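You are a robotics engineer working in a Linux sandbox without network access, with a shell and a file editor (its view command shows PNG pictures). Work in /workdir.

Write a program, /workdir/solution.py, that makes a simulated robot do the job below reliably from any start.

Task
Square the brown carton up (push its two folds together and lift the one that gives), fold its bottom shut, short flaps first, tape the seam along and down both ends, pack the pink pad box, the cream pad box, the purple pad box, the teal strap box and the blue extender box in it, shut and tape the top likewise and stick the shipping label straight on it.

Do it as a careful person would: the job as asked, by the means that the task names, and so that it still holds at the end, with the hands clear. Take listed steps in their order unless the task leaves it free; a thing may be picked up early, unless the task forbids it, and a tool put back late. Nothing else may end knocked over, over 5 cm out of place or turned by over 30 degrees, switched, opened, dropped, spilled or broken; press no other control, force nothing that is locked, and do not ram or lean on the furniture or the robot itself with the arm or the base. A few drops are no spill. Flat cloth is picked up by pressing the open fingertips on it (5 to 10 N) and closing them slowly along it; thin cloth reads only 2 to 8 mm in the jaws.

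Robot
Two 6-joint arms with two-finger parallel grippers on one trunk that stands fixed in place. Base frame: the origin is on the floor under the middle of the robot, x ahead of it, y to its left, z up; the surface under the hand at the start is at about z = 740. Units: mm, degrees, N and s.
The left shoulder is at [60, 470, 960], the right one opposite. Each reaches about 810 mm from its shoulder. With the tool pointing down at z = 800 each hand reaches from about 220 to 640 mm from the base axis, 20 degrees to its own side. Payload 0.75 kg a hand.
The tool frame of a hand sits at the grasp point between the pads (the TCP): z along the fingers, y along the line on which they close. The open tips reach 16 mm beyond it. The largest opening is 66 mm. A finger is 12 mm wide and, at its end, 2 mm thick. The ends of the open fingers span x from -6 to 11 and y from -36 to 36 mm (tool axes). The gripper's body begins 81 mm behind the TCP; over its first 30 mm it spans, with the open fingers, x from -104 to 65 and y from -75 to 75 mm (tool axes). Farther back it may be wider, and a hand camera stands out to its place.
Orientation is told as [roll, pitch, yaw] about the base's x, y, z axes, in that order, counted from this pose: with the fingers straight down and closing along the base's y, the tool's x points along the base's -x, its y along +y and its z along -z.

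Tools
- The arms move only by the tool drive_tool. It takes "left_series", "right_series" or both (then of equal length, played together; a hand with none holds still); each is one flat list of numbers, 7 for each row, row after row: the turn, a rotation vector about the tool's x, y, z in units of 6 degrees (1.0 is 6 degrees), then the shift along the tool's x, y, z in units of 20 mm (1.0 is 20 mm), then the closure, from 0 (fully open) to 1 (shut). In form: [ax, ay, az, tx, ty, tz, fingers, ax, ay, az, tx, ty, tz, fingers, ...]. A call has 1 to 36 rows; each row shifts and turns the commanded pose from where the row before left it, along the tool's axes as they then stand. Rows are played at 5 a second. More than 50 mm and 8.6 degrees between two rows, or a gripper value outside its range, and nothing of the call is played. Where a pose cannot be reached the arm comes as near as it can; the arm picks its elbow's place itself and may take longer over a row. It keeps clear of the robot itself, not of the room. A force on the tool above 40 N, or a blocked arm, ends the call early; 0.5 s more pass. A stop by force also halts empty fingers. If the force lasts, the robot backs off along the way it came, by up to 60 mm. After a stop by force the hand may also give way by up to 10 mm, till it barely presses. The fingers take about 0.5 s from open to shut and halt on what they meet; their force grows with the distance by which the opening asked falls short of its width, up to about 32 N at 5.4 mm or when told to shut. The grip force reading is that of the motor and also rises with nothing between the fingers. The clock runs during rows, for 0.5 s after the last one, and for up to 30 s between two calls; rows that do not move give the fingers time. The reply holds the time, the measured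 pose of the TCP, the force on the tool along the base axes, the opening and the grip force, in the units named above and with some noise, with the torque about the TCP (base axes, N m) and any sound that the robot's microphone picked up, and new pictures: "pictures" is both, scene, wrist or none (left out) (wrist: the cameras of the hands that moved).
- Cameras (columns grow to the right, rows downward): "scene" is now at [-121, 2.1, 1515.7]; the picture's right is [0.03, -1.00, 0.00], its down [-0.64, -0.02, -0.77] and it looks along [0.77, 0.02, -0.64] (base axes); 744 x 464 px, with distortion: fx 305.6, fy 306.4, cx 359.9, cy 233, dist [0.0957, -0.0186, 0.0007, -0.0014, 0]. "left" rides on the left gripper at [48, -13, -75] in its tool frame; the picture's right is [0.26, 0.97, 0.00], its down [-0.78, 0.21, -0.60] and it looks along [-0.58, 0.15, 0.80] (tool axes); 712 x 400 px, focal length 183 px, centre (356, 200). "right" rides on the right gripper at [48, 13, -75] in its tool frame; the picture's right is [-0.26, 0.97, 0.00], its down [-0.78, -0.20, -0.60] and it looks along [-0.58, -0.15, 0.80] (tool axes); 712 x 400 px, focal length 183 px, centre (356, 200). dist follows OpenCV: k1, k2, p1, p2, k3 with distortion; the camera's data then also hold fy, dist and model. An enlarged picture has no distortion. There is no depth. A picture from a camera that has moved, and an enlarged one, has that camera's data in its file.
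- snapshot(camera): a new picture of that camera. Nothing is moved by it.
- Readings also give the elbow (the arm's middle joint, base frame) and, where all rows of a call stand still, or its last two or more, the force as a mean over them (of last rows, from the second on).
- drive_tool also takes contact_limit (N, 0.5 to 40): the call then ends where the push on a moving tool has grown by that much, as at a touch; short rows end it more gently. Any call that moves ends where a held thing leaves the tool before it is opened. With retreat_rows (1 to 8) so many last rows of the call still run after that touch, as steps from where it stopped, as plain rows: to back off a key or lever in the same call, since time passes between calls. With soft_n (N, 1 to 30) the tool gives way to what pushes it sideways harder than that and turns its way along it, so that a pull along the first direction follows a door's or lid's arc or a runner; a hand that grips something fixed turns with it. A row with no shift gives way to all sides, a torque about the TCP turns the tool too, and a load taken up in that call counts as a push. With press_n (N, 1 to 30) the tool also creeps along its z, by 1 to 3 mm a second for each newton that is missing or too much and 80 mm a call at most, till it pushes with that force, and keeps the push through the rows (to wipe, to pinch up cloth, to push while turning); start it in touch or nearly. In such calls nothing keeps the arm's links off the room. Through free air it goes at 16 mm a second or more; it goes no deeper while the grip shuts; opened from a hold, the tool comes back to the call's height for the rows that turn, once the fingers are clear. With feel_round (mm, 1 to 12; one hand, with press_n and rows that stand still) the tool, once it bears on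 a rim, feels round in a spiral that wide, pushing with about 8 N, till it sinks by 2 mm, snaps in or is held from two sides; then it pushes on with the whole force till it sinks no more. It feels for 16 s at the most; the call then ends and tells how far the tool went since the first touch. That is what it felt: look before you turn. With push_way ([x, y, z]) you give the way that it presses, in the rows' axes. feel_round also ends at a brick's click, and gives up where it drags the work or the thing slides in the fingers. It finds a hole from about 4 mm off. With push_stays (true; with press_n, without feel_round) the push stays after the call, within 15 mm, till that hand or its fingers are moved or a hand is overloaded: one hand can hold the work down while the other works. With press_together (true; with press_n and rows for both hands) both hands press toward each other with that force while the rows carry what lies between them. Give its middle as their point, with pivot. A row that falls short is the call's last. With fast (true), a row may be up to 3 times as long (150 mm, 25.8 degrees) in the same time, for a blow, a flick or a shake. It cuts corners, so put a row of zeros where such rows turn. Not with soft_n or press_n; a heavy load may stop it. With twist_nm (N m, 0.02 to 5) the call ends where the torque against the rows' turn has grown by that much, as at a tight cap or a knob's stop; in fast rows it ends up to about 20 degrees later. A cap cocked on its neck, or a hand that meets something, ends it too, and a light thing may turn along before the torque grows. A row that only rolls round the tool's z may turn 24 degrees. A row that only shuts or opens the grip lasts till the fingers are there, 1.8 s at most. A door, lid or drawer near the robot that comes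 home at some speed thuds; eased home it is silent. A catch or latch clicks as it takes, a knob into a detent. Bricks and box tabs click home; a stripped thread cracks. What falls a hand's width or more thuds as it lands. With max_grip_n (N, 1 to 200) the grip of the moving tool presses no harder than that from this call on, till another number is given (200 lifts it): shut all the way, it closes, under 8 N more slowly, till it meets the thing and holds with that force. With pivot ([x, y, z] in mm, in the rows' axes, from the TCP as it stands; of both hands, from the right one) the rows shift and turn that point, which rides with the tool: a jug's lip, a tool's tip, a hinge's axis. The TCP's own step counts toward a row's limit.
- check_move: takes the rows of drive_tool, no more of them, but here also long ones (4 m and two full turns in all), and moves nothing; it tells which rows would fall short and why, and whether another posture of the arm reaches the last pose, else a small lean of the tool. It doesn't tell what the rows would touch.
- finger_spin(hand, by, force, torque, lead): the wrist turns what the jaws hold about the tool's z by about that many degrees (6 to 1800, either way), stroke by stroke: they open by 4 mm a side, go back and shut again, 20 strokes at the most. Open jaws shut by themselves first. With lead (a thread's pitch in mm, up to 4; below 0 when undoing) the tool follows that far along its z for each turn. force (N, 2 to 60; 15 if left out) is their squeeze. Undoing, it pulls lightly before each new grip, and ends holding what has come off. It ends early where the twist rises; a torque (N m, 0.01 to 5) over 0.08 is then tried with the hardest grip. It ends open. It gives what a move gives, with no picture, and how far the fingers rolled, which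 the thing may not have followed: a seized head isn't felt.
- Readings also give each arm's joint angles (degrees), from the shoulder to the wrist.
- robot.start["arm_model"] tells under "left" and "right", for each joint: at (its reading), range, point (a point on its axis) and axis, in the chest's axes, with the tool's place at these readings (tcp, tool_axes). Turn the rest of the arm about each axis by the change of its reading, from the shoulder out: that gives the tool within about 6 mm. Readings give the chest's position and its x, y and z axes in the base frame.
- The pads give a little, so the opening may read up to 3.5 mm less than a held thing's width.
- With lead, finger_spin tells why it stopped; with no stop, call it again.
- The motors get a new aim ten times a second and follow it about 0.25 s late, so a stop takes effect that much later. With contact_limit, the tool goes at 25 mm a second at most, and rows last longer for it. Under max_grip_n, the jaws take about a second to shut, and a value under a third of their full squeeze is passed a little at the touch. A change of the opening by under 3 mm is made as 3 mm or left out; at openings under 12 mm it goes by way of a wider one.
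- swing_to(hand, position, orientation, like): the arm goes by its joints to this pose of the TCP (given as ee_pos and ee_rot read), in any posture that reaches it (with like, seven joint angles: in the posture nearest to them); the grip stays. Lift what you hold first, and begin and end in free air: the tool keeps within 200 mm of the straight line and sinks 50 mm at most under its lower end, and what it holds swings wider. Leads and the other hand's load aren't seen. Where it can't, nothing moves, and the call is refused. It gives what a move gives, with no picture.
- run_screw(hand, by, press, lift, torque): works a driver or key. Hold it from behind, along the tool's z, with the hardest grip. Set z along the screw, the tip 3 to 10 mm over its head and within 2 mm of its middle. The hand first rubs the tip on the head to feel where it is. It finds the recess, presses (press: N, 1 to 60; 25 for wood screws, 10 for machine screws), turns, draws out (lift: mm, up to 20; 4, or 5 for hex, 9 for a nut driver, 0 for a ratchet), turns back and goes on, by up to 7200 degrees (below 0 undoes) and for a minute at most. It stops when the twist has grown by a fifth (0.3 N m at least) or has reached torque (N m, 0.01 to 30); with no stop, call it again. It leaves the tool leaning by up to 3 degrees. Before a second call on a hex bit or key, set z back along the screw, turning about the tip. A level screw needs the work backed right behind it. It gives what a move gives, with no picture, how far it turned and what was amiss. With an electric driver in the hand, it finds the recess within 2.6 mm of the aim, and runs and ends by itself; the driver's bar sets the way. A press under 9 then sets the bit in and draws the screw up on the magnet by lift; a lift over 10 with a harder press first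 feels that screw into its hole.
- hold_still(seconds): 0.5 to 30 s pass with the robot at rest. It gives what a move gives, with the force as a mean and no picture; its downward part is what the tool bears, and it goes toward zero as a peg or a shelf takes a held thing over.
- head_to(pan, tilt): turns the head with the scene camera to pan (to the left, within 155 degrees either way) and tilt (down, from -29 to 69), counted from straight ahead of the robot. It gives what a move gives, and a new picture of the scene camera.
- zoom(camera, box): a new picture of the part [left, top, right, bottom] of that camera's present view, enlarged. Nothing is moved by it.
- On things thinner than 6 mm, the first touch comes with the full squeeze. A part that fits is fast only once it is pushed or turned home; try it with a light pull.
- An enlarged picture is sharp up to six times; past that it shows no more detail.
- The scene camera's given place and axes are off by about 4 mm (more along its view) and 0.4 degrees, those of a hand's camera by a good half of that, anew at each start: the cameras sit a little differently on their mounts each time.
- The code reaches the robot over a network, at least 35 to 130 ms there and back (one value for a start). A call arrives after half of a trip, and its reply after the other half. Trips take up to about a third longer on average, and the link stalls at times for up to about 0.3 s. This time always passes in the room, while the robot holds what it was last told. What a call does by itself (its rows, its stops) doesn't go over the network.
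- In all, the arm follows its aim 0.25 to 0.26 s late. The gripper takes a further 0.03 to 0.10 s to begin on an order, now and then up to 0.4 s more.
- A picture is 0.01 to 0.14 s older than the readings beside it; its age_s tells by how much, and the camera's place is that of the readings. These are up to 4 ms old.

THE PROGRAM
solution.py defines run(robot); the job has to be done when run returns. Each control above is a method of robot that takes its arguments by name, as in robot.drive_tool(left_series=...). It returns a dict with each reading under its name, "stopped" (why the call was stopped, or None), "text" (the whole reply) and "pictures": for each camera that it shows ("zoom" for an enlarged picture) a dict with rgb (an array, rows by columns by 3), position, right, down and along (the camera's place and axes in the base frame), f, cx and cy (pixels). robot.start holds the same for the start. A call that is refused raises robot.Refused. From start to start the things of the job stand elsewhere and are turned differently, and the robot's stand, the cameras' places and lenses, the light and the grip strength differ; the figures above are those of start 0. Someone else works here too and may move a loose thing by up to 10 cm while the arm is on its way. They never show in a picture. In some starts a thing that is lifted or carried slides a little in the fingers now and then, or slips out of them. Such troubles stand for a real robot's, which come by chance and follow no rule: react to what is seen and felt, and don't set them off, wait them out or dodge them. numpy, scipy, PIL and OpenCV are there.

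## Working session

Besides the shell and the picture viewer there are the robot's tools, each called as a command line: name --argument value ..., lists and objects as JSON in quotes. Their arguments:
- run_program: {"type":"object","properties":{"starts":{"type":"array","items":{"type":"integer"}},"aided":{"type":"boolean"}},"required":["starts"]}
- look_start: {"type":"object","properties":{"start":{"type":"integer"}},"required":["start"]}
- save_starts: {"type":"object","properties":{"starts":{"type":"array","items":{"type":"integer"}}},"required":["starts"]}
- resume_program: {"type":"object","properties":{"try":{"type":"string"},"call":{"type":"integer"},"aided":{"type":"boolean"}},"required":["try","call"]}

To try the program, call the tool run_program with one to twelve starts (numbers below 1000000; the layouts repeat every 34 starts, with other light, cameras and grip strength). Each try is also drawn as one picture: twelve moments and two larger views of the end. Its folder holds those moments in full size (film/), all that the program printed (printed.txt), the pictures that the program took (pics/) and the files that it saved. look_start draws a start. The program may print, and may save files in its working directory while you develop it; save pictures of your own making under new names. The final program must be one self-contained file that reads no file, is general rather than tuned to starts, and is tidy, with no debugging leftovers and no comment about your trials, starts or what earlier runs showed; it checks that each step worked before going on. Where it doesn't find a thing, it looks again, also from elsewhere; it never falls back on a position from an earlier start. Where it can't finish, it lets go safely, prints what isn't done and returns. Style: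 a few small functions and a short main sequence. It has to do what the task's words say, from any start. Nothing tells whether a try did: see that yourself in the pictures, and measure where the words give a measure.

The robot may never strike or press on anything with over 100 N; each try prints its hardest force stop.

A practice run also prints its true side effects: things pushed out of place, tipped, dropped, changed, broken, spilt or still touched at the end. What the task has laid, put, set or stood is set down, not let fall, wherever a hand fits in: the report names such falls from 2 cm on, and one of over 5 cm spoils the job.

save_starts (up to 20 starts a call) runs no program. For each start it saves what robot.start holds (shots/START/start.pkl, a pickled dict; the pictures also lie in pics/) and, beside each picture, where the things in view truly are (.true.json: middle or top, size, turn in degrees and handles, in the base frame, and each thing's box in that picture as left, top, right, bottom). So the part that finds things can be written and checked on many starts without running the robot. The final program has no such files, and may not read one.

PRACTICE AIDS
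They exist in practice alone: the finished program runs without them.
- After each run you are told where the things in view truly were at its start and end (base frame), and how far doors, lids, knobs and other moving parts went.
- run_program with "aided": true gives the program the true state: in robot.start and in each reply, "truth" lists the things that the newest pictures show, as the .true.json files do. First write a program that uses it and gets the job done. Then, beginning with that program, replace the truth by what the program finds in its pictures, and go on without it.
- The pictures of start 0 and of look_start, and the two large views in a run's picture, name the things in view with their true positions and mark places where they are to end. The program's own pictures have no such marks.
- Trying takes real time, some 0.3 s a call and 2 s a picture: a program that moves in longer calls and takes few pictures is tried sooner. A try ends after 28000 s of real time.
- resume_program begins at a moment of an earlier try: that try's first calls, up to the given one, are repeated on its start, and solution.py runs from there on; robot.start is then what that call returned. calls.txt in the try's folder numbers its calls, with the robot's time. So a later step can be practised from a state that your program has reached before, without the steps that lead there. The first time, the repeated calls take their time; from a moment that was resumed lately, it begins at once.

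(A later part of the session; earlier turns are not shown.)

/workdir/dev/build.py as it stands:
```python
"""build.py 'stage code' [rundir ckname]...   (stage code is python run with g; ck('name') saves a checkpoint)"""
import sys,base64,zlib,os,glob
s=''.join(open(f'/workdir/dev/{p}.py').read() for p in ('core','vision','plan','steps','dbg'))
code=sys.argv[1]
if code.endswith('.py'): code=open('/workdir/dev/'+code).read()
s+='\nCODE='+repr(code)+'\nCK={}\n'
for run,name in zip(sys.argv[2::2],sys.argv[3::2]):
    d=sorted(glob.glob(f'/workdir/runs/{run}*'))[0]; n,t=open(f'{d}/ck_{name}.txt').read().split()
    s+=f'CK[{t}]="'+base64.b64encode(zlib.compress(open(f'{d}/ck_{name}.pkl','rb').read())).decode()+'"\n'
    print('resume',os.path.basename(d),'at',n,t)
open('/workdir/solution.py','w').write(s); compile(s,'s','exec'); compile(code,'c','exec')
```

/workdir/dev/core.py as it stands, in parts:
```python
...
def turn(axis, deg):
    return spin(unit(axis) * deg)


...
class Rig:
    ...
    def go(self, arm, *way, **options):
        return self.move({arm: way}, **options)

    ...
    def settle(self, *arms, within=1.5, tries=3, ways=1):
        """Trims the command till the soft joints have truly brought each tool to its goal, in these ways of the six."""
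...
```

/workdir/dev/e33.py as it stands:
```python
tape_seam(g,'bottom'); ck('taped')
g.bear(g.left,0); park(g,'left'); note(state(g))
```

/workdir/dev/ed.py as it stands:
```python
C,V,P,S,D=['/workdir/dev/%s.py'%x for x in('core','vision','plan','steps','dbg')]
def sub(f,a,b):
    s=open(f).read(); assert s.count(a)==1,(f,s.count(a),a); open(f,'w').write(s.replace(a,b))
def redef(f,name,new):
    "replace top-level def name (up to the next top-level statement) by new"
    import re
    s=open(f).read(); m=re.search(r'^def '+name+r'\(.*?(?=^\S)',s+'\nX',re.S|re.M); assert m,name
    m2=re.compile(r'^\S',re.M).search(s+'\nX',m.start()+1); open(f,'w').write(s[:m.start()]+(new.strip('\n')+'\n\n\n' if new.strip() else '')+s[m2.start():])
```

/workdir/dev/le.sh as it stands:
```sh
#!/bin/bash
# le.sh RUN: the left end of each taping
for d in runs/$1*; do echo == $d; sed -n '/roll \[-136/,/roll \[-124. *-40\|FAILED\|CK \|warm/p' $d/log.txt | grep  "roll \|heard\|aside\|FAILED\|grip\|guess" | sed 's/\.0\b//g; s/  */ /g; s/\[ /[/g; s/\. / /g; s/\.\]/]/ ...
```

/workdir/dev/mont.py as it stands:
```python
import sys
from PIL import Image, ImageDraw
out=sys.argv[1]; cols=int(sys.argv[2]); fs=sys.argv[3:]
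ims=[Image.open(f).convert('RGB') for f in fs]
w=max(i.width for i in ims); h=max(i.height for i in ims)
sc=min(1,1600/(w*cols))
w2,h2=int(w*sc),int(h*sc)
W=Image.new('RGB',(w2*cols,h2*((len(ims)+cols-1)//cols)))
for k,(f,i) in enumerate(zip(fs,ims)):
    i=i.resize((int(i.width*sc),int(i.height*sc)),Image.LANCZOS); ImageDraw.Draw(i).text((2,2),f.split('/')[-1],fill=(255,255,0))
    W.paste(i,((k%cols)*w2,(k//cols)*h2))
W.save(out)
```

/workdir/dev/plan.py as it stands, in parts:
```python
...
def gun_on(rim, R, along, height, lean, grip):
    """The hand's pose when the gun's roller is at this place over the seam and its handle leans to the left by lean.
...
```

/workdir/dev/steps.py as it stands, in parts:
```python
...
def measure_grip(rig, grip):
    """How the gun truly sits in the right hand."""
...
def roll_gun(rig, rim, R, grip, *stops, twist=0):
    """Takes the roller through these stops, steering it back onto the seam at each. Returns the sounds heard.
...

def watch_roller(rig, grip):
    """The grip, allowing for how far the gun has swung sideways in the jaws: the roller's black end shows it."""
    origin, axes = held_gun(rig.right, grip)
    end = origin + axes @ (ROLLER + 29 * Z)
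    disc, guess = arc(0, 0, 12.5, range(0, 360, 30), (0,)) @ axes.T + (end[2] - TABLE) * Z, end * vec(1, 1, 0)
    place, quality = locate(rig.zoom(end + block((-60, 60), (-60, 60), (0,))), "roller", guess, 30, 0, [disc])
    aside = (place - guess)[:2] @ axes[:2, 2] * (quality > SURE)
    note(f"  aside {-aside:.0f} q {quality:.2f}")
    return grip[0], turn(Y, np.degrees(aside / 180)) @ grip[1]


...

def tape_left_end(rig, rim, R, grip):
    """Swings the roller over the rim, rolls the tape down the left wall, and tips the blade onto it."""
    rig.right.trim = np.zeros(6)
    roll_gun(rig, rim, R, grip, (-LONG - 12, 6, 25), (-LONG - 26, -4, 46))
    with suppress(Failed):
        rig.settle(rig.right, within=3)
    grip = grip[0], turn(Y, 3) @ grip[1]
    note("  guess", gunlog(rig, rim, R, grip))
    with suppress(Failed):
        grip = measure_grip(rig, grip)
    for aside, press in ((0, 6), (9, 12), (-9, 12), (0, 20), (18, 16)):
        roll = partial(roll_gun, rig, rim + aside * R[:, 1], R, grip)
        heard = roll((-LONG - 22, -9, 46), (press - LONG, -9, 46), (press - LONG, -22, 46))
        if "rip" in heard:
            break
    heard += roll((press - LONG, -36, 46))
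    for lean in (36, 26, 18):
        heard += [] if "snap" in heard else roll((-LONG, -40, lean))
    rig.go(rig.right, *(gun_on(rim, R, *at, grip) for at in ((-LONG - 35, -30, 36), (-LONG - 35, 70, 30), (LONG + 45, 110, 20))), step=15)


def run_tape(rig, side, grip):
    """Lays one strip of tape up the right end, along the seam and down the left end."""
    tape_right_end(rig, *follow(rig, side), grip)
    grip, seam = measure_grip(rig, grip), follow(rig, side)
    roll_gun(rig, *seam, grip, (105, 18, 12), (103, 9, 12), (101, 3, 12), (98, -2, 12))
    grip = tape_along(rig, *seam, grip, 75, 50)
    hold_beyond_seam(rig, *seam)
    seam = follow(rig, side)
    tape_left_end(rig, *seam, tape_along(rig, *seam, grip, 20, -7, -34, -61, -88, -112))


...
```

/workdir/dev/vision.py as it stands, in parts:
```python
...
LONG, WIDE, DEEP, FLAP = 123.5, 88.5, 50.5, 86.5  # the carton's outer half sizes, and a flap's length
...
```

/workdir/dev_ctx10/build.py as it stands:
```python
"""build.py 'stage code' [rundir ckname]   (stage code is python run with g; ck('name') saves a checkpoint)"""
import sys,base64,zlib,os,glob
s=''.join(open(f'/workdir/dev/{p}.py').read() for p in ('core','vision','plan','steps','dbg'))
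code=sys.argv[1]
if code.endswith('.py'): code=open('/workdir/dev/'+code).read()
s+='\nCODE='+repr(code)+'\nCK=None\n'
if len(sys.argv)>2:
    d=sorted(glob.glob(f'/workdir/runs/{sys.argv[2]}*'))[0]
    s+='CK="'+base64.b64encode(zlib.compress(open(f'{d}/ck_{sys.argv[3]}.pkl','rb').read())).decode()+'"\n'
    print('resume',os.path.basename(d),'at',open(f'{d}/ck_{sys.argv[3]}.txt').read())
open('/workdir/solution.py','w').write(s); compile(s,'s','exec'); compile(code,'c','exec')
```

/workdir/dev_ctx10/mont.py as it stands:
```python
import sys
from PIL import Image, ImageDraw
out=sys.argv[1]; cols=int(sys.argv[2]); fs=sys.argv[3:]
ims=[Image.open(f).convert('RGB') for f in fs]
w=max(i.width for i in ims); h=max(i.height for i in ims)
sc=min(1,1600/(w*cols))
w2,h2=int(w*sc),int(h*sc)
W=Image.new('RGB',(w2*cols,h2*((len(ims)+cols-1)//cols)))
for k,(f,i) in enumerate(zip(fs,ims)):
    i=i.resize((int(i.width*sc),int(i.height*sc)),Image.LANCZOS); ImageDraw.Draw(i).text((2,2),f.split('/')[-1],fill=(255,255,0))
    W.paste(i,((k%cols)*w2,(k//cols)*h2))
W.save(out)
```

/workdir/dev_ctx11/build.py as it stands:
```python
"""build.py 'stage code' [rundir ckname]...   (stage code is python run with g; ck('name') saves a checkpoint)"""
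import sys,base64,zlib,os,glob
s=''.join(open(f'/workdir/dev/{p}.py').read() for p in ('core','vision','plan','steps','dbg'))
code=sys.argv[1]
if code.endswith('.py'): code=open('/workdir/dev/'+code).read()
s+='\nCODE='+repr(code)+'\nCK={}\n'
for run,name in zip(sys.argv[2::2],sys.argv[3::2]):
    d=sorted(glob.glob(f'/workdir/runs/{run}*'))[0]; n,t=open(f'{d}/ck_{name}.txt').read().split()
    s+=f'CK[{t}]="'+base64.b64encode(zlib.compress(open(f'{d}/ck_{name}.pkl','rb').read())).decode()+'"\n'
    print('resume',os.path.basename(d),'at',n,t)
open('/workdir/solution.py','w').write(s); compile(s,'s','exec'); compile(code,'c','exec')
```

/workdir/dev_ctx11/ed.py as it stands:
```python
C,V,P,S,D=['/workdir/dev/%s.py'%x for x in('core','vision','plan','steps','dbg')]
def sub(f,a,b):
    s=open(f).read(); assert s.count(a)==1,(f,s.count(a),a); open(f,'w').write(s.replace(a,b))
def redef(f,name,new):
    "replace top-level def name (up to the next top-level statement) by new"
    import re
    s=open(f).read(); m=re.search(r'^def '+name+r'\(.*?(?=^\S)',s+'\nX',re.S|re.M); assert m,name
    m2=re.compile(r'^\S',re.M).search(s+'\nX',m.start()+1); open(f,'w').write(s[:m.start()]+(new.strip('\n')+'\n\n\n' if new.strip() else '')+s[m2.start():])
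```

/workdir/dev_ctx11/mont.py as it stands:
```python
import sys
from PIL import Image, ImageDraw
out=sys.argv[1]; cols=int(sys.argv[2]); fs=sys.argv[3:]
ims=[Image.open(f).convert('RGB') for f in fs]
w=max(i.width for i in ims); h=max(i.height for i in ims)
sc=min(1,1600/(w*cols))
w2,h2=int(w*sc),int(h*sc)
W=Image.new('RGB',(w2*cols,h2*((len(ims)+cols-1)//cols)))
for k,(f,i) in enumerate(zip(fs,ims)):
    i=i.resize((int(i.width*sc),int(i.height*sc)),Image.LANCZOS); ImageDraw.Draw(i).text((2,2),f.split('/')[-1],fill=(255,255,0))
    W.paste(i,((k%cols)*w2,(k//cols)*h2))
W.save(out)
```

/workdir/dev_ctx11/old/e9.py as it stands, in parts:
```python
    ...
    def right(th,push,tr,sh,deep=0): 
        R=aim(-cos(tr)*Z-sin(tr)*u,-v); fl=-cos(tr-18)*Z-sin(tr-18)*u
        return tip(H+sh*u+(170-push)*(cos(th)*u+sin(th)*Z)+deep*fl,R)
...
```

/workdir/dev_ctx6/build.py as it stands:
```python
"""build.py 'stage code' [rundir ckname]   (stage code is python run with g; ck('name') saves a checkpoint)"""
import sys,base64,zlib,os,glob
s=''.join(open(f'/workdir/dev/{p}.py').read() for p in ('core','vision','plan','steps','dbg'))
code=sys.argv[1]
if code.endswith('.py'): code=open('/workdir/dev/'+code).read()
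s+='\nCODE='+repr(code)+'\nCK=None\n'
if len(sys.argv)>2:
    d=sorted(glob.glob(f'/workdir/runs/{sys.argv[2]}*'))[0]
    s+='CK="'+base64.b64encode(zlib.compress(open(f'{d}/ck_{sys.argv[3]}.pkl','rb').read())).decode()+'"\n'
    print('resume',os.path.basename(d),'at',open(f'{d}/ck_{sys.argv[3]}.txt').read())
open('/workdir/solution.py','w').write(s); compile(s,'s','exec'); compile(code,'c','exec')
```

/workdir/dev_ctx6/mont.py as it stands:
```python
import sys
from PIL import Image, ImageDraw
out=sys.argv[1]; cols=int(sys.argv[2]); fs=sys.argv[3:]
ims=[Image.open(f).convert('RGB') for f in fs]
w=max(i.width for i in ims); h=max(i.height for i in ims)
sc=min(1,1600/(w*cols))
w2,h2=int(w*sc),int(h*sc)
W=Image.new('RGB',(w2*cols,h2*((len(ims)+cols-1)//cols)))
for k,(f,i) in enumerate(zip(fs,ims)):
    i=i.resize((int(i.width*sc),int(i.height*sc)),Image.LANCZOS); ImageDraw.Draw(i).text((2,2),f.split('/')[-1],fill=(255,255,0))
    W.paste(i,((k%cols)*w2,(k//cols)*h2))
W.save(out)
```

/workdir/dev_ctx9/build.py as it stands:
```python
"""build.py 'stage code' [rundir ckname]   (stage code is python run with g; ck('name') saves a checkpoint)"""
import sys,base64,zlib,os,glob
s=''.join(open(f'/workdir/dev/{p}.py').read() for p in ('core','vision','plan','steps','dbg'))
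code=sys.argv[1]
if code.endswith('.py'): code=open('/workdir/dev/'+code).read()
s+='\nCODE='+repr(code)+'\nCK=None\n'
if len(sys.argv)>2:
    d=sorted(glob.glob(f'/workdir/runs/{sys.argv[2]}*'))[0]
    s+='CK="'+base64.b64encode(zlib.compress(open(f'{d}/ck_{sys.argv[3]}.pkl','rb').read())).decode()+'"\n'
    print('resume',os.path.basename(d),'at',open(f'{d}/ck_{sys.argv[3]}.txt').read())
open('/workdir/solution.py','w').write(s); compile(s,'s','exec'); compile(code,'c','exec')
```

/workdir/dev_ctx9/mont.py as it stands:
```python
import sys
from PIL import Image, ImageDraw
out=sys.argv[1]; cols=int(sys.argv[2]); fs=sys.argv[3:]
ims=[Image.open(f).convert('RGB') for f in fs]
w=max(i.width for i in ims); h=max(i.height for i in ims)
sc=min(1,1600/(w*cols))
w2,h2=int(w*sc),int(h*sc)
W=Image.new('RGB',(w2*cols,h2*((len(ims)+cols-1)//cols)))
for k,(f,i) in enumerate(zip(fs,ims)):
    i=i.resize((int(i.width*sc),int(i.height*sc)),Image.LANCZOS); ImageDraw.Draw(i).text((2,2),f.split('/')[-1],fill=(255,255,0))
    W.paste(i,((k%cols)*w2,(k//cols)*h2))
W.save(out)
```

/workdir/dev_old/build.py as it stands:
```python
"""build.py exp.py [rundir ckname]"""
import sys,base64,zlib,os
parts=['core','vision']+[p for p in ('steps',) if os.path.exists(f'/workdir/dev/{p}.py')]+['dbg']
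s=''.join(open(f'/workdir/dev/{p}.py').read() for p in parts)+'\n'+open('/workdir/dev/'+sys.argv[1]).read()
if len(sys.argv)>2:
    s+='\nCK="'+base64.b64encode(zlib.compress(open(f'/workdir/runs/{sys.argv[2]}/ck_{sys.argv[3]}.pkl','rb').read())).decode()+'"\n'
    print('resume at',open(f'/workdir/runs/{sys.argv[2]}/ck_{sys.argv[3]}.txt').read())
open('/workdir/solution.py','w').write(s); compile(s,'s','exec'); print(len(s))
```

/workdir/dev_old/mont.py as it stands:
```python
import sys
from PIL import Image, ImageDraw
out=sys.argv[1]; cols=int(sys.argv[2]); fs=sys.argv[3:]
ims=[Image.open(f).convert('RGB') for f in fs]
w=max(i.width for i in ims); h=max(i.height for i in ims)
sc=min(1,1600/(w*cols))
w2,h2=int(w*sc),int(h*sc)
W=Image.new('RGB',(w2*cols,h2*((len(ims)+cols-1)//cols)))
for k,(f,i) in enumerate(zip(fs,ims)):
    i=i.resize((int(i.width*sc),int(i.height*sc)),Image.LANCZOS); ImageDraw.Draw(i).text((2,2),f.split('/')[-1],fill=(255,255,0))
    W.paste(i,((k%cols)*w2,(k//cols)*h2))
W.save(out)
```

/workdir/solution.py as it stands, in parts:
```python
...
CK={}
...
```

```bash
cd /workdir && ls runs/090_start21/film runs/090_start21; grep -c "rip" runs/090_start21/log.txt; grep -n "heard" runs/090_start21/log.txt | cut -c1-80
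```

```text
runs/090_start21:
calls.txt
ck_taped.pkl
ck_taped.txt
film
film.png
kp.txt
log.txt
pics
printed.txt
solution.py

runs/090_start21/film:
00_264s.png
01_280s.png
02_280s.png
03_295s.png
04_311s.png
05_311s.png
06_328s.png
07_328s.png
08_346s.png
09_364s.png
10_364s.png
11_369s.png
16
11:[206]   ! drive_tool ['heard: rip']
13:[207]   ! drive_tool ['heard: rip']
22:[215]   ! drive_tool ['heard: rip']
28:[219]   ! drive_tool ['heard: rip']
32:[221]   ! drive_tool ['heard: rip']
38:[234]   ! drive_tool ['heard: rip']
42:[236]   ! drive_tool ['heard: rip']
46:[238]   ! drive_tool ['heard: rip']
50:[240]   ! drive_tool ['heard: rip']
54:[242]   ! drive_tool ['heard: rip']
58:[244]   ! drive_tool ['heard: rip']
65:[252]   ! drive_tool ['heard: rip']
68:[254]   ! drive_tool ['heard: snap']
```

View /workdir/runs/090_start21/film.png

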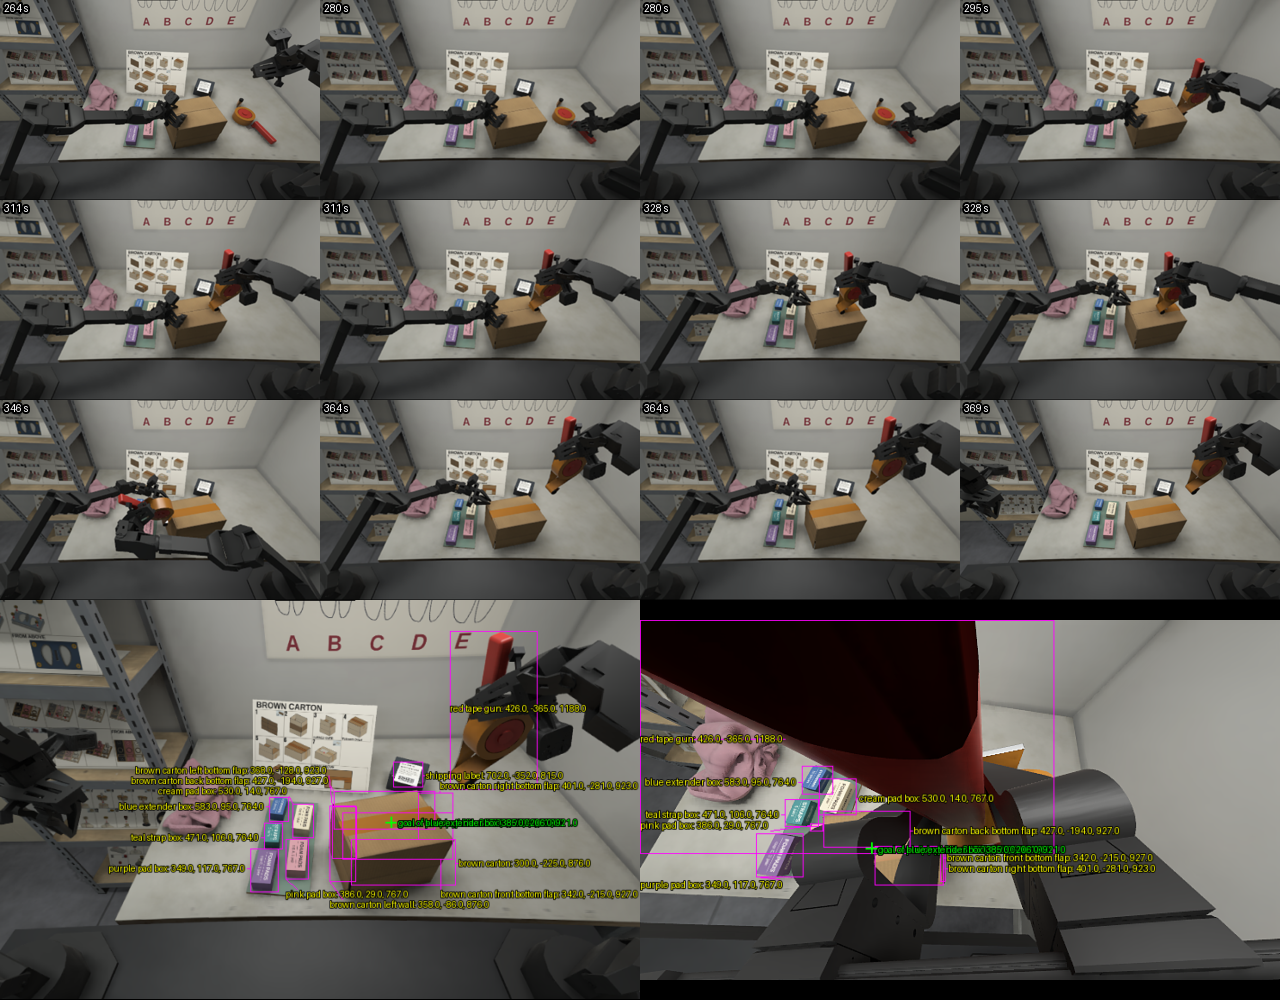

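```bash
cd /workdir && for r in 087 088; do grep -c "rip" runs/$r*/log.txt; done; python3 dev/build.py "put_gun(g,vec(480,-560,5)); check_tape(g,'bottom')" 090_start21 taped
```

```text
16
16
resume 090_start21 at 255 362.3
```

resume_program --try "090_start21" --call 255 --aided true

```text
start 21: the program ran to its end; ended at 413 s after 41 calls; force stops 0; side effects: none; picture: runs/091_start21/film.png
truly, at the start (base frame, mm): pink pad box middle [385.0, 27.0, 767.0], turned 177.0 degrees; brown carton inside top [391.0, -189.0, 828.0], turned -81.0 degrees; cream pad box middle [530.0, 13.0, 767.0], turned 172.0 degrees; purple pad box middle [349.0, 117.0, 767.0], turned 175.0 degrees; teal strap box middle [471.0, 105.0, 764.0], turned 178.0 degrees; blue extender box middle [583.0, 95.0, 764.0], turned 171.0 degrees; shipping label middle [702.0, -352.0, 815.0], turned -114.0 degrees; brown carton left bottom flap middle [341.0, -162.0, 749.0], turned to 0.0 degrees (shut 90.0, open 0.0); brown carton front bottom flap middle [342.0, -197.0, 742.0], turned to 0.0 degrees (shut 90.0, open 0.0); brown carton left wall middle [429.0, -147.0, 749.0], turned to 2.0 degrees (shut 90.0, open 0.0); brown carton back bottom flap middle [369.0, -365.0, 752.0], turned to 0.0 degrees (shut 90.0, open 0.0); brown carton back wall middle [462.0, -350.0, 752.0], turned to 178.0 degrees (shut 90.0, open 0.0); brown carton left top flap middle [518.0, -133.0, 749.0], turned to 0.0 degrees (shut 90.0, open 0.0); brown carton front top flap middle [528.0, -167.0, 742.0], turned to 0.0 degrees (shut 90.0, open 0.0); brown carton back top flap middle [554.0, -335.0, 752.0], turned to 0.0 degrees (shut 90.0, open 0.0); goods board middle [459.0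, 63.0, 744.0], turned 85.0 degrees
truly, at the end (base frame, mm): brown carton middle [291.0, -224.0, 876.0], turned -78.0 degrees; pink pad box middle [386.0, 29.0, 767.0], turned 176.0 degrees; brown carton inside top [376.0, -205.0, 921.0], turned -78.0 degrees; cream pad box middle [530.0, 14.0, 767.0], turned 172.0 degrees; purple pad box middle [349.0, 117.0, 767.0], turned 175.0 degrees; teal strap box middle [471.0, 106.0, 764.0], turned 178.0 degrees; blue extender box middle [583.0, 95.0, 764.0], turned 171.0 degrees; shipping label middle [702.0, -352.0, 815.0], turned -114.0 degrees; brown carton right bottom flap middle [391.0, -281.0, 923.0], turned to 89.9 degrees (shut 90.0, open 0.0); brown carton front bottom flap middle [333.0, -215.0, 927.0], turned to 90.1 degrees (shut 90.0, open 0.0); brown carton right wall middle [401.0, -323.0, 876.0], turned to 90.9 degrees (shut 90.0, open 0.0); brown carton back bottom flap middle [418.0, -194.0, 927.0], turned to 90.2 degrees (shut 90.0, open 0.0); brown carton left bottom flap middle [360.0, -127.0, 923.0], turned to 89.9 degrees (shut 90.0, open 0.0); brown carton front top flap middle [292.0, -223.0, 783.0], turned to 1.3 degrees (shut 90.0, open 0.0); brown carton right top flap middle [401.0, -323.0, 787.0], turned to 0.0 degrees (shut 90.0, open 0.0); brown carton back wall middle [460.0, -185.0, 876.0], turned to 89.1 degrees (shut 90.0, open 0.0)
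truly, parts that move: brown carton left bottom flap turns from 90 (shut) to 0 (open) degrees: 0 at the start, 0 to 90 on the way, 89.9 at the end; brown carton front bottom flap turns from 90 (shut) to 0 (open) degrees: 0 at the start, 0 to 90.3 on the way, 90.1 at the end; brown carton left wall turns from 90 (shut) to 0 (open) degrees: 2 at the start, 2 to 90.9 on the way, 90.9 at the end; brown carton back bottom flap turns from 90 (shut) to 0 (open) degrees: 0 at the start, 0 to 90.3 on the way, 90.2 at the end; brown carton back wall turns from 90 (shut) to 0 (open) degrees: 178 at the start, 89.1 to 178 on the way, 89.1 at the end; brown carton left top flap turns from 90 (shut) to 0 (open) degrees: 0 at the start, 0 to 0 on the way, 0 at the end; brown carton front top flap turns from 90 (shut) to 0 (open) degrees: 0 at the start, 0 to 4.6 on the way, 1.3 at the end; brown carton back top flap turns from 90 (shut) to 0 (open) degrees: 0 at the start, 0 to 0 on the way, 0 at the end
EXC Failed('the tape does not stick all along')
```

```bash
cd /workdir && grep -n "warm\|locate\|heard\|!" runs/091_start21/log.txt | cut -c1-170; ls runs/091_start21/pics | grep png
```

```text
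3:[280]   locate tape gun scene [ 483.1 -563.5    4.3] score 0.84 match 0.93
4:[281]   locate carton with its bottom shut scene [ 391.4 -200.3  -76.3] score 0.89 match 0.92
5:[282]   warm scene ['1.11' '1.22' '0.46']
6:[286]   warm left ['0.51' '1.06' '0.51']
7:[292]   warm right ['1.12' '1.26' '0.54']
307_zoom.png
322_zoom.png
323_zoom.png
324_zoom.png
328_left.png
335_right.png
339_scene.png
```

```bash
cd /workdir && python3 dev/mont.py view/a.png 2 runs/091_start21/pics/328_left.png runs/091_start21/pics/335_right.png
```

```text
(no output)
```

View /workdir/view/a.png

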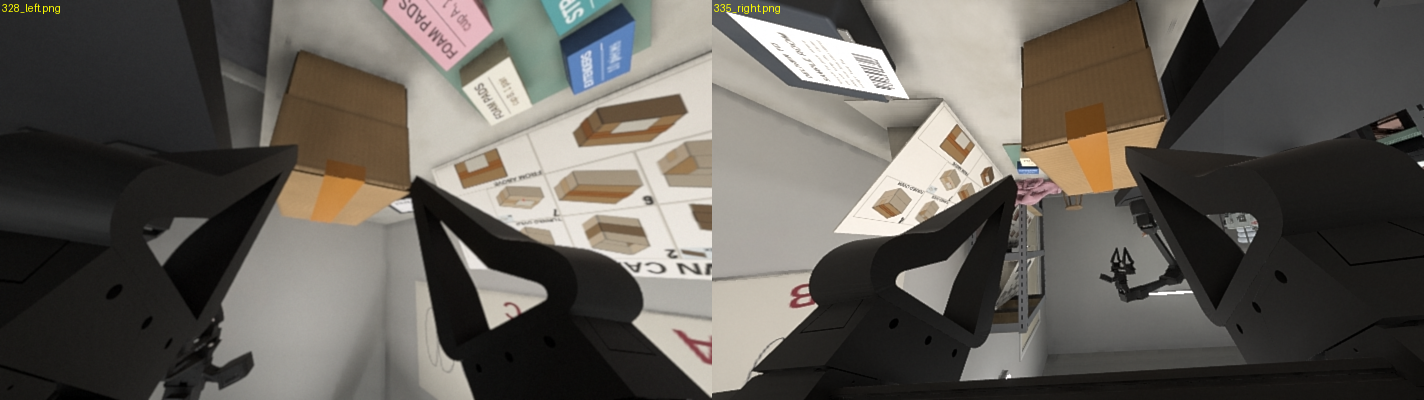

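```bash
cd /workdir && cat > /tmp/e.py <<'EOF'
exec(open('dev/ed.py').read())
redef(S,'tape_left_end','''def tape_left_end(rig, rim, R, grip):
    """Swings the roller over the rim, presses it on the left wall till two more lengths of tape are drawn, and tips the blade onto it."""
    rig.right.trim = np.zeros(6)
    roll_gun(rig, rim, R, grip, (-LONG - 12, 6, 25), (-LONG - 26, -4, 46))
    with suppress(Failed):
        rig.settle(rig.right, within=3)
    grip = grip[0], turn(Y, 3) @ grip[1]
    with suppress(Failed):
        grip = measure_grip(rig, grip)
    for aside in (2, 12, -8):
        roll = partial(roll_gun, rig, rim + aside * R[:, 1], R, grip)
        heard = roll((-LONG - 22, -4, 46), (6 - LONG, -4, 47), (11 - LONG, -8, 48))
        if "rip" in heard:
            break
    for press, height in ((11, -16), (14, -21), (18, -22), (22, -24), (26, -27), (26, -33)):
        heard += [] if heard.count("rip") > 1 else roll((press - LONG, height, 45 + press / 3.5))
    for lean in (42, 34, 26, 18):
        heard += [] if "snap" in heard else roll((6 - LONG, -36, lean))
    rig.go(rig.right, *(gun_on(rim, R, *at, grip) for at in ((-LONG - 35, -30, 36), (-LONG - 35, 70, 30), (LONG + 45, 110, 20))), step=15)
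''')
sub(S,"20, -7, -34, -61, -88, -112))","23, -3, -29, -55, -81, -104))")
EOF
python3 /tmp/e.py; sed -i 's/-124. \*-40/-118. *-36/' dev/le.sh
python3 dev/build.py e33.py 083_start8 held_bottom 083_start24 held_bottom 083_start27 held_bottom 083_start21 held_bottom 083_start1 held_bottom 083_start23 held_bottom >/dev/null
```

```text
(no output)
```

resume_program --try "083_start21" --call 180 --aided true

```text
start 21: the program ran to its end; ended at 380 s after 88 calls; force stops 0; side effects: order gun is still touched; picture: runs/092_start21/film.png
truly, at the start (base frame, mm): pink pad box middle [385.0, 27.0, 767.0], turned 177.0 degrees; brown carton inside top [391.0, -189.0, 828.0], turned -81.0 degrees; cream pad box middle [530.0, 13.0, 767.0], turned 172.0 degrees; purple pad box middle [349.0, 117.0, 767.0], turned 175.0 degrees; teal strap box middle [471.0, 105.0, 764.0], turned 178.0 degrees; blue extender box middle [583.0, 95.0, 764.0], turned 171.0 degrees; shipping label middle [702.0, -352.0, 815.0], turned -114.0 degrees; brown carton left bottom flap middle [341.0, -162.0, 749.0], turned to 0.0 degrees (shut 90.0, open 0.0); brown carton front bottom flap middle [342.0, -197.0, 742.0], turned to 0.0 degrees (shut 90.0, open 0.0); brown carton left wall middle [429.0, -147.0, 749.0], turned to 2.0 degrees (shut 90.0, open 0.0); brown carton back bottom flap middle [369.0, -365.0, 752.0], turned to 0.0 degrees (shut 90.0, open 0.0); brown carton back wall middle [462.0, -350.0, 752.0], turned to 178.0 degrees (shut 90.0, open 0.0); brown carton left top flap middle [518.0, -133.0, 749.0], turned to 0.0 degrees (shut 90.0, open 0.0); brown carton front top flap middle [528.0, -167.0, 742.0], turned to 0.0 degrees (shut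 90.0, open 0.0); brown carton back top flap middle [554.0, -335.0, 752.0], turned to 0.0 degrees (shut 90.0, open 0.0); goods board middle [459.0, 63.0, 744.0], turned 85.0 degrees
truly, at the end (base frame, mm): brown carton middle [306.0, -232.0, 876.0], turned -75.0 degrees; pink pad box middle [386.0, 29.0, 767.0], turned 176.0 degrees; brown carton inside top [390.0, -210.0, 921.0], turned -75.0 degrees; cream pad box middle [530.0, 14.0, 767.0], turned 172.0 degrees; purple pad box middle [349.0, 117.0, 767.0], turned 175.0 degrees; teal strap box middle [471.0, 106.0, 764.0], turned 178.0 degrees; blue extender box middle [583.0, 95.0, 764.0], turned 171.0 degrees; shipping label middle [702.0, -352.0, 815.0], turned -114.0 degrees; red tape gun middle [421.0, -361.0, 1180.0], turned -90.0 degrees; brown carton right bottom flap middle [409.0, -285.0, 923.0], turned to 90.0 degrees (shut 90.0, open 0.0); brown carton front bottom flap middle [348.0, -221.0, 927.0], turned to 90.1 degrees (shut 90.0, open 0.0); brown carton back bottom flap middle [432.0, -197.0, 927.0], turned to 90.2 degrees (shut 90.0, open 0.0); brown carton left bottom flap middle [371.0, -133.0, 923.0], turned to 90.0 degrees (shut 90.0, open 0.0); brown carton back wall middle [473.0, -186.0, 876.0], turned to 89.1 degrees (shut 90.0, open 0.0); brown carton left wall middle [359.0, -91.0, 876.0], turned to 90.9 degrees (shut 90.0, open 0.0)
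truly, parts that move: brown carton left bottom flap turns from 90 (shut) to 0 (open) degrees: 0 at the start, 0 to 90 on the way, 90 at the end; brown carton front bottom flap turns from 90 (shut) to 0 (open) degrees: 0 at the start, 0 to 90.3 on the way, 90.1 at the end; brown carton left wall turns from 90 (shut) to 0 (open) degrees: 2 at the start, 2 to 90.9 on the way, 90.9 at the end; brown carton back bottom flap turns from 90 (shut) to 0 (open) degrees: 0 at the start, 0 to 90.3 on the way, 90.2 at the end; brown carton back wall turns from 90 (shut) to 0 (open) degrees: 178 at the start, 89.1 to 178 on the way, 89.1 at the end; brown carton left top flap turns from 90 (shut) to 0 (open) degrees: 0 at the start, 0 to 0 on the way, 0 at the end; brown carton front top flap turns from 90 (shut) to 0 (open) degrees: 0 at the start, 0 to 4.6 on the way, 3.7 at the end; brown carton back top flap turns from 90 (shut) to 0 (open) degrees: 0 at the start, 0 to 0 on the way, 0 at the end
```

```bash
cd /workdir && dev/le.sh 092
```

```text
== runs/092_start21
[244] roll [-136 6 25] w 21.9 l 22 t -4 m [0 1 4] true [-151 -16 -1] mine [-138 -3 1] F 23
[245] roll [-150 -4 46] w 21.9 l 43 t 7 m [2 0 6] true [-166 -13 -21] mine [-154 -0 -12] F 31
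[247] grip [0.9 2.9 -2.2 -1.2 -1.4 -1.2] 0.57 pivot 1.1 O-err [1.7 0.4 5.9] w 21.9 
[248] roll [-146 -4 46] w 21.9 l 47 t 9 m [0 0 10] true [-148 -5 -15] mine [-143 -2 -13] F 34
[249] roll [-118 -4 47] w 23 l 43 t 8 m [5 1 7] true [-139 -7 -23] mine [-123 2 -11] F 30
[250] roll [-112 -8 48] w 23.6 l 41 t 5 m [3 0 7] true [-139 -16 -32] mine [-117 0 -15] F 13
[251] roll [-146 -4 46] w 23.4 l 39 t 5 m [-2 -2 1] true [-167 -5 -22] mine [-143 0 -5] F 30
[252] roll [-118 -4 47] w 23.4 l 41 t 5 m [1 -1 8] true [-139 -5 -27] mine [-117 1 -11] F 29
[253] roll [-112 -8 48] w 23.6 l 40 t 5 m [1 1 4] true [-141 -8 -31] mine [-114 -0 -13] F 12
[254] roll [-146 -4 46] w 23.6 l 38 t 5 m [-0 0 1] true [-172 -28 -23] mine [-144 -1 -4] F 29
[255] roll [-118 -4 47] w 23.6 l 40 t 4 m [-0 -2 9] true [-140 -26 -30] mine [-114 0 -11] F 28
[256] roll [-112 -8 48] w 23.6 l 40 t 5 m [1 -1 6] true [-140 -24 -33] mine [-114 2 -14] F 19
[257]  ['heard: snap']
[257] roll [-112 -16 48] w 23.6 l 40 t 5 m [1 1 -2] true [-141 -26 -33] mine [-114 1 -14] F 3
[258] roll [-110 -21 49] w 23.6 l 41 t 6 m [2 2 -7] true [-141 -24 -33] mine [-114 1 -15] F 8
[259] roll [-106 -22 50] w 23.6 l 41 t 6 m [5 3 -9] true [-140 -24 -34] mine [-114 0 -15] F 17
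[260] roll [-102 -24 51] w 23.6 l 41 t 6 m [7 3 -12] true [-140 -24 -34] mine [-114 1 -16] F 13
[261] roll [-98 -27 52] w 23.9 l 43 t 5 m [7 1 -12] true [-140 -25 -37] mine [-108 0 -17] F 6
[262] roll [-98 -33 52] w 24.5 l 39 t 3 m [2 -3 -2] true [-146 -34 -60] mine [-102 -2 -34] F 3
```

```bash
cd /workdir && grep  "roll \|heard" runs/092_start21/log.txt | head -48 | tail -26 | sed 's/\.0\b//g; s/  */ /g; s/\[ /[/g; s/\. / /g; s/\.\]/]/g; s/! drive_tool//' | cut -c1-110; cat dev/clear.py | head -24; python3 dev/mont.py view/a.png 2 runs/092_start21/film/09*.png runs/092_start21/film/11*.png
```

```text
[235] roll [-3 -2 12] w 22 l 12 t -1 m [-3 -0 -16] true [-5 -6 13] mine [1 -1 14] F 12
[237]  ['heard: rip']
[237] roll [-29 -2 12] w 22 l 13 t -1 m [-2 -1 -16] true [-30 -5 13] mine [-25 2 14] F 12
[239]  ['heard: rip']
[239] roll [-55 -2 12] w 22 l 13 t -1 m [-2 -0 -17] true [-56 -5 13] mine [-51 0 15] F 13
[241]  ['heard: rip']
[241] roll [-81 -2 12] w 22 l 12 t -1 m [-3 -1 -17] true [-83 -5 13] mine [-77 0 15] F 13
[243]  ['heard: rip']
[243] roll [-104 -2 12] w 22 l 13 t -0 m [-4 -0 -17] true [-103 -4 13] mine [-99 -0 15] F 14
[244] roll [-136 6 25] w 21.9 l 22 t -4 m [0 1 4] true [-151 -16 -1] mine [-138 -3 1] F 23
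[245] roll [-150 -4 46] w 21.9 l 43 t 7 m [2 0 6] true [-166 -13 -21] mine [-154 -0 -12] F 31
[248] roll [-146 -4 46] w 21.9 l 47 t 9 m [0 0 10] true [-148 -5 -15] mine [-143 -2 -13] F 34
[249] roll [-118 -4 47] w 23 l 43 t 8 m [5 1 7] true [-139 -7 -23] mine [-123 2 -11] F 30
[250] roll [-112 -8 48] w 23.6 l 41 t 5 m [3 0 7] true [-139 -16 -32] mine [-117 0 -15] F 13
[251] roll [-146 -4 46] w 23.4 l 39 t 5 m [-2 -2 1] true [-167 -5 -22] mine [-143 0 -5] F 30
[252] roll [-118 -4 47] w 23.4 l 41 t 5 m [1 -1 8] true [-139 -5 -27] mine [-117 1 -11] F 29
[253] roll [-112 -8 48] w 23.6 l 40 t 5 m [1 1 4] true [-141 -8 -31] mine [-114 -0 -13] F 12
[254] roll [-146 -4 46] w 23.6 l 38 t 5 m [-0 0 1] true [-172 -28 -23] mine [-144 -1 -4] F 29
[255] roll [-118 -4 47] w 23.6 l 40 t 4 m [-0 -2 9] true [-140 -26 -30] mine [-114 0 -11] F 28
[256] roll [-112 -8 48] w 23.6 l 40 t 5 m [1 -1 6] true [-140 -24 -33] mine [-114 2 -14] F 19
[257]  ['heard: snap']
[257] roll [-112 -16 48] w 23.6 l 40 t 5 m [1 1 -2] true [-141 -26 -33] mine [-114 1 -14] F 3
[258] roll [-110 -21 49] w 23.6 l 41 t 6 m [2 2 -7] true [-141 -24 -33] mine [-114 1 -15] F 8
[259] roll [-106 -22 50] w 23.6 l 41 t 6 m [5 3 -9] true [-140 -24 -34] mine [-114 0 -15] F 17
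[260] roll [-102 -24 51] w 23.6 l 41 t 6 m [7 3 -12] true [-140 -24 -34] mine [-114 1 -16] F 13
[261] roll [-98 -27 52] w 23.9 l 43 t 5 m [7 1 -12] true [-140 -25 -37] mine [-108 0 -17] F 6
"""offline clearance model: boxes (centre, axes, half sizes)"""
def box(p,R,lo,hi): lo,hi=np.array(lo,float),np.array(hi,float); return p+R@((lo+hi)/2),R,(hi-lo)/2
def seg(a,b,r):
    z=unit(b-a); R=aim(z,Y if abs(z[1])<.9 else X); return (a+b)/2,R,vec(r,r,norm(b-a)/2)
def hand_boxes(hand,p,R,w=66,flipped=False,arm=True):
    B={}
    for s in (-1,1):
        for k,(z0,z1,x0,x1,t) in enumerate(((0,16,-6,10,4),(-20,0,-13,15,11),(-40,-20,-21,22,18),(-81,-40,-30,30,25))):
            y=sorted((s*w/2,s*(w/2+t))); B[f'finger{s}{k}']=box(p,R,(x0,y[0],z0),(x1,y[1],z1))
    B['rail']=box(p,R,(-35,-75,-105),(35,75,-81)); s=1 if hand=='right' else -1
    B['cube']=box(p,R,(36,13*s-14,-92),(65,13*s+14,-63)); B['d405']=box(p,R,(-104,-23,-138),(-35,23,-100)); B['body']=box(p,R,(-35,-35,-215),(35,35,-105))
    if arm:
        q=inverse(hand,p,R,flipped); e=SHOULDER[hand]+turn(Z,q[0])@turn(Y,q[1])@vec(60,0,300)
        B['fore']=seg(e,p-200*R[:,2],30); B['upper']=seg(SHOULDER[hand],e,35)
    return B
def gun_boxes(O,A):
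    B={f'roll{k}':box(O,A@turn(Z,k),(-50,-21,-29),(50,21,29)) for k in (0,45,90,135)}
    B['handle']=box(O,A,(-190,-37,-18),(-57,-14,18)); B['roller']=box(O,A,(92,-70,-29),(116,-46,29)); B['nose']=box(O,A,(40,-55,-29),(93,-25,29)); return B
def points(b):
    c,R,h=b; g=[np.linspace(-x,x,max(2,int(x/7)+1)) for x in h]; P=np.array(np.meshgrid(*g)).reshape(3,-1).T
    return P[(np.abs(np.abs(P)-h)<1e-6).any(1)]@R.T+c
def sdf(P,b):
    c,R,h=b; d=np.abs((P-c)@R)-h; return np.linalg.norm(np.maximum(d,0),axis=1)+np.minimum(d.max(1),0)
def gap(A,B):
```

View /workdir/view/a.png

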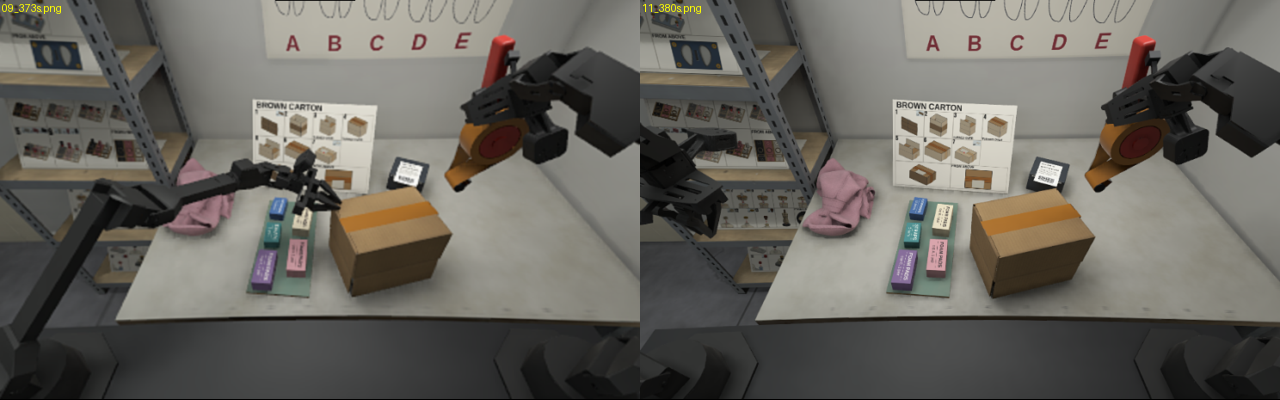

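```bash
cd /workdir && cat > /tmp/e.py <<'EOF'
exec(open('dev/ed.py').read())
redef(S,'tape_left_end','''def tape_left_end(rig, rim, R, grip):
    """Rolls the tape to the very rim, swings the roller over it, presses it on the left wall till the tape takes, and tips the blade onto it."""
    roll_till_rip(rig, rim, R, grip, *((along, -2, 12) for along in range(-113, -134, -4)))
    rig.right.trim = np.zeros(6)
    roll_gun(rig, rim, R, grip, (-LONG - 12, 12, 25), (-LONG - 20, 0, 46))
    with suppress(Failed):
        rig.settle(rig.right, within=3)
    grip = grip[0], turn(Y, 3) @ grip[1]
    with suppress(Failed):
        grip = measure_grip(rig, grip)
    presses = (-LONG - 18, -4, 47), (-LONG, -6, 50), (4 - LONG, -12, 52), (6 - LONG, -20, 53), (8 - LONG, -28, 54), (14 - LONG, -28, 55)
    any(roll_till_rip(rig, rim + aside * R[:, 1], R, grip, *presses) for aside in (3, 14, -8))
    any("snap" in roll_gun(rig, rim, R, grip, (4 - LONG, -36, lean)) for lean in (48, 42, 34, 26, 18))
    rig.go(rig.right, *(gun_on(rim, R, *at, grip) for at in ((-LONG - 35, -30, 36), (-LONG - 35, 70, 30), (LONG + 45, 110, 20))), step=15)
''')
sub(S,'''def watch_roller(''','''def roll_till_rip(rig, rim, R, grip, *stops):
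    """Takes the roller through these stops till more tape is heard to come off the roll. Returns whether it was."""
    return any("rip" in roll_gun(rig, rim, R, grip, at) for at in stops)


def watch_roller(''')
EOF
python3 /tmp/e.py; cat > dev/le.sh <<'EOF'
#!/bin/bash
# le.sh RUN: the left end of each taping
for d in runs/$1*; do echo == $d; sed -n '/roll \[-104/,/snap\|FAILED\|CK \|warm/p' $d/log.txt | grep  "roll \|!\|FAILED\|grip\|guess" | sed 's/\.0\b//g; s/  */ /g; s/\[ /[/g; s/\. / /g; s/\.\]/]/g; s/! drive_tool//' | cut -c1-120; done
EOF
python3 dev/build.py e33.py 083_start8 held_bottom 083_start24 held_bottom 083_start27 held_bottom 083_start21 held_bottom 083_start1 held_bottom 083_start23 held_bottom >/dev/null
```

```text
(no output)
```

resume_program --try "083_start21" --call 180 --aided true

```text
start 21: the program ran to its end; ended at 372 s after 84 calls; force stops 0; side effects: order gun is still touched; picture: runs/093_start21/film.png
truly, at the start (base frame, mm): pink pad box middle [385.0, 27.0, 767.0], turned 177.0 degrees; brown carton inside top [391.0, -189.0, 828.0], turned -81.0 degrees; cream pad box middle [530.0, 13.0, 767.0], turned 172.0 degrees; purple pad box middle [349.0, 117.0, 767.0], turned 175.0 degrees; teal strap box middle [471.0, 105.0, 764.0], turned 178.0 degrees; blue extender box middle [583.0, 95.0, 764.0], turned 171.0 degrees; shipping label middle [702.0, -352.0, 815.0], turned -114.0 degrees; brown carton left bottom flap middle [341.0, -162.0, 749.0], turned to 0.0 degrees (shut 90.0, open 0.0); brown carton front bottom flap middle [342.0, -197.0, 742.0], turned to 0.0 degrees (shut 90.0, open 0.0); brown carton left wall middle [429.0, -147.0, 749.0], turned to 2.0 degrees (shut 90.0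, open 0.0); brown carton back bottom flap middle [369.0, -365.0, 752.0], turned to 0.0 degrees (shut 90.0, open 0.0); brown carton back wall middle [462.0, -350.0, 752.0], turned to 178.0 degrees (shut 90.0, open 0.0); brown carton left top flap middle [518.0, -133.0, 749.0], turned to 0.0 degrees (shut 90.0, open 0.0); brown carton front top flap middle [528.0, -167.0, 742.0], turned to 0.0 degrees (shut 90.0, open 0.0); brown carton back top flap middle [554.0, -335.0, 752.0], turned to 0.0 degrees (shut 90.0, open 0.0); goods board middle [459.0, 63.0, 744.0], turned 85.0 degrees
truly, at the end (base frame, mm): brown carton middle [300.0, -225.0, 876.0], turned -77.0 degrees; pink pad box middle [386.0, 29.0, 767.0], turned 176.0 degrees; brown carton inside top [385.0, -206.0, 921.0], turned -77.0 degrees; cream pad box middle [530.0, 14.0, 767.0], turned 172.0 degrees; purple pad box middle [349.0, 117.0, 767.0], turned 175.0 degrees; teal strap box middle [471.0, 106.0, 764.0], turned 178.0 degrees; blue extender box middle [583.0, 95.0, 764.0], turned 171.0 degrees; shipping label middle [702.0, -352.0, 815.0], turned -114.0 degrees; red tape gun middle [426.0, -367.0, 1186.0], turned -86.0 degrees; brown carton right bottom flap middle [401.0, -282.0, 923.0], turned to 89.9 degrees (shut 90.0, open 0.0); brown carton back bottom flap middle [427.0, -194.0, 927.0], turned to 90.2 degrees (shut 90.0, open 0.0); brown carton front bottom flap middle [343.0, -216.0, 927.0], turned to 90.2 degrees (shut 90.0, open 0.0); brown carton left bottom flap middle [368.0, -128.0, 923.0], turned to 89.9 degrees (shut 90.0, open 0.0); brown carton back wall middle [469.0, -184.0, 876.0], turned to 89.1 degrees (shut 90.0, open 0.0); brown carton left wall middle [358.0, -86.0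, 876.0], turned to 90.9 degrees (shut 90.0, open 0.0)
truly, parts that move: brown carton left bottom flap turns from 90 (shut) to 0 (open) degrees: 0 at the start, 0 to 90 on the way, 89.9 at the end; brown carton front bottom flap turns from 90 (shut) to 0 (open) degrees: 0 at the start, 0 to 90.3 on the way, 90.2 at the end; brown carton left wall turns from 90 (shut) to 0 (open) degrees: 2 at the start, 2 to 90.9 on the way, 90.9 at the end; brown carton back bottom flap turns from 90 (shut) to 0 (open) degrees: 0 at the start, 0 to 90.3 on the way, 90.2 at the end; brown carton back wall turns from 90 (shut) to 0 (open) degrees: 178 at the start, 89.1 to 178 on the way, 89.1 at the end; brown carton left top flap turns from 90 (shut) to 0 (open) degrees: 0 at the start, 0 to 0 on the way, 0 at the end; brown carton front top flap turns from 90 (shut) to 0 (open) degrees: 0 at the start, 0 to 4.6 on the way, 4 at the end; brown carton back top flap turns from 90 (shut) to 0 (open) degrees: 0 at the start, 0 to 0 on the way, 0 at the end
```

```bash
cd /workdir && dev/le.sh 093
```

```text
== runs/093_start21
[243] roll [-104 -2 12] w 22 l 12 t -1 m [-5 -0 -17] true [-103 -6 13] mine [-97 0 15] F 14
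[244] roll [-113 -2 12] w 22 l 12 t -1 m [-4 -0 -17] true [-114 -5 13] mine [-108 1 15] F 15
[245] roll [-117 -2 12] w 22 l 12 t -1 m [-5 1 -17] true [-117 -6 13] mine [-111 -1 15] F 14
[246] roll [-121 -2 12] w 22 l 12 t -1 m [-6 1 -17] true [-120 -8 13] mine [-114 -1 15] F 14
[247] roll [-125 -2 12] w 22 l 10 t -3 m [2 5 -4] true [-138 -17 -0] mine [-130 -10 2] F 11
[248] roll [-129 -2 12] w 22 l 11 t -2 m [2 1 0] true [-139 -10 -4] mine [-132 -4 -2] F 12
[249] roll [-133 -2 12] w 22 l 11 t -1 m [0 -0 2] true [-140 -7 -6] mine [-134 -1 -4] F 21
[250] roll [-136 12 25] w 22 l 24 t -1 m [0 1 6] true [-145 -8 3] mine [-137 -2 6] F 26
[251] roll [-144 0 46] w 22 l 45 t 9 m [0 -1 6] true [-154 -4 -13] mine [-146 1 -7] F 29
[254] grip [0.3 2.8 -2.6 -0.1 -2.9 -0.6] 0.53 pivot 0.7 O-err [1.8 1.1 5.2] w 22 
[255] roll [-142 -4 47] w 22 l 48 t 8 m [-1 -1 -1] true [-145 -1 -6] mine [-142 0 -4] F 29
[256]  ['heard: rip']
[256] roll [-124 -6 50] w 22 l 49 t 9 m [5 2 5] true [-138 -1 -16] mine [-133 1 -13] F 37
[257]  ['heard: rip']
[257] roll [-120 -36 48] w 22 l 46 t 8 m [8 3 4] true [-139 -7 -47] mine [-133 -1 -44] F 34
[258]  ['heard: snap']
```

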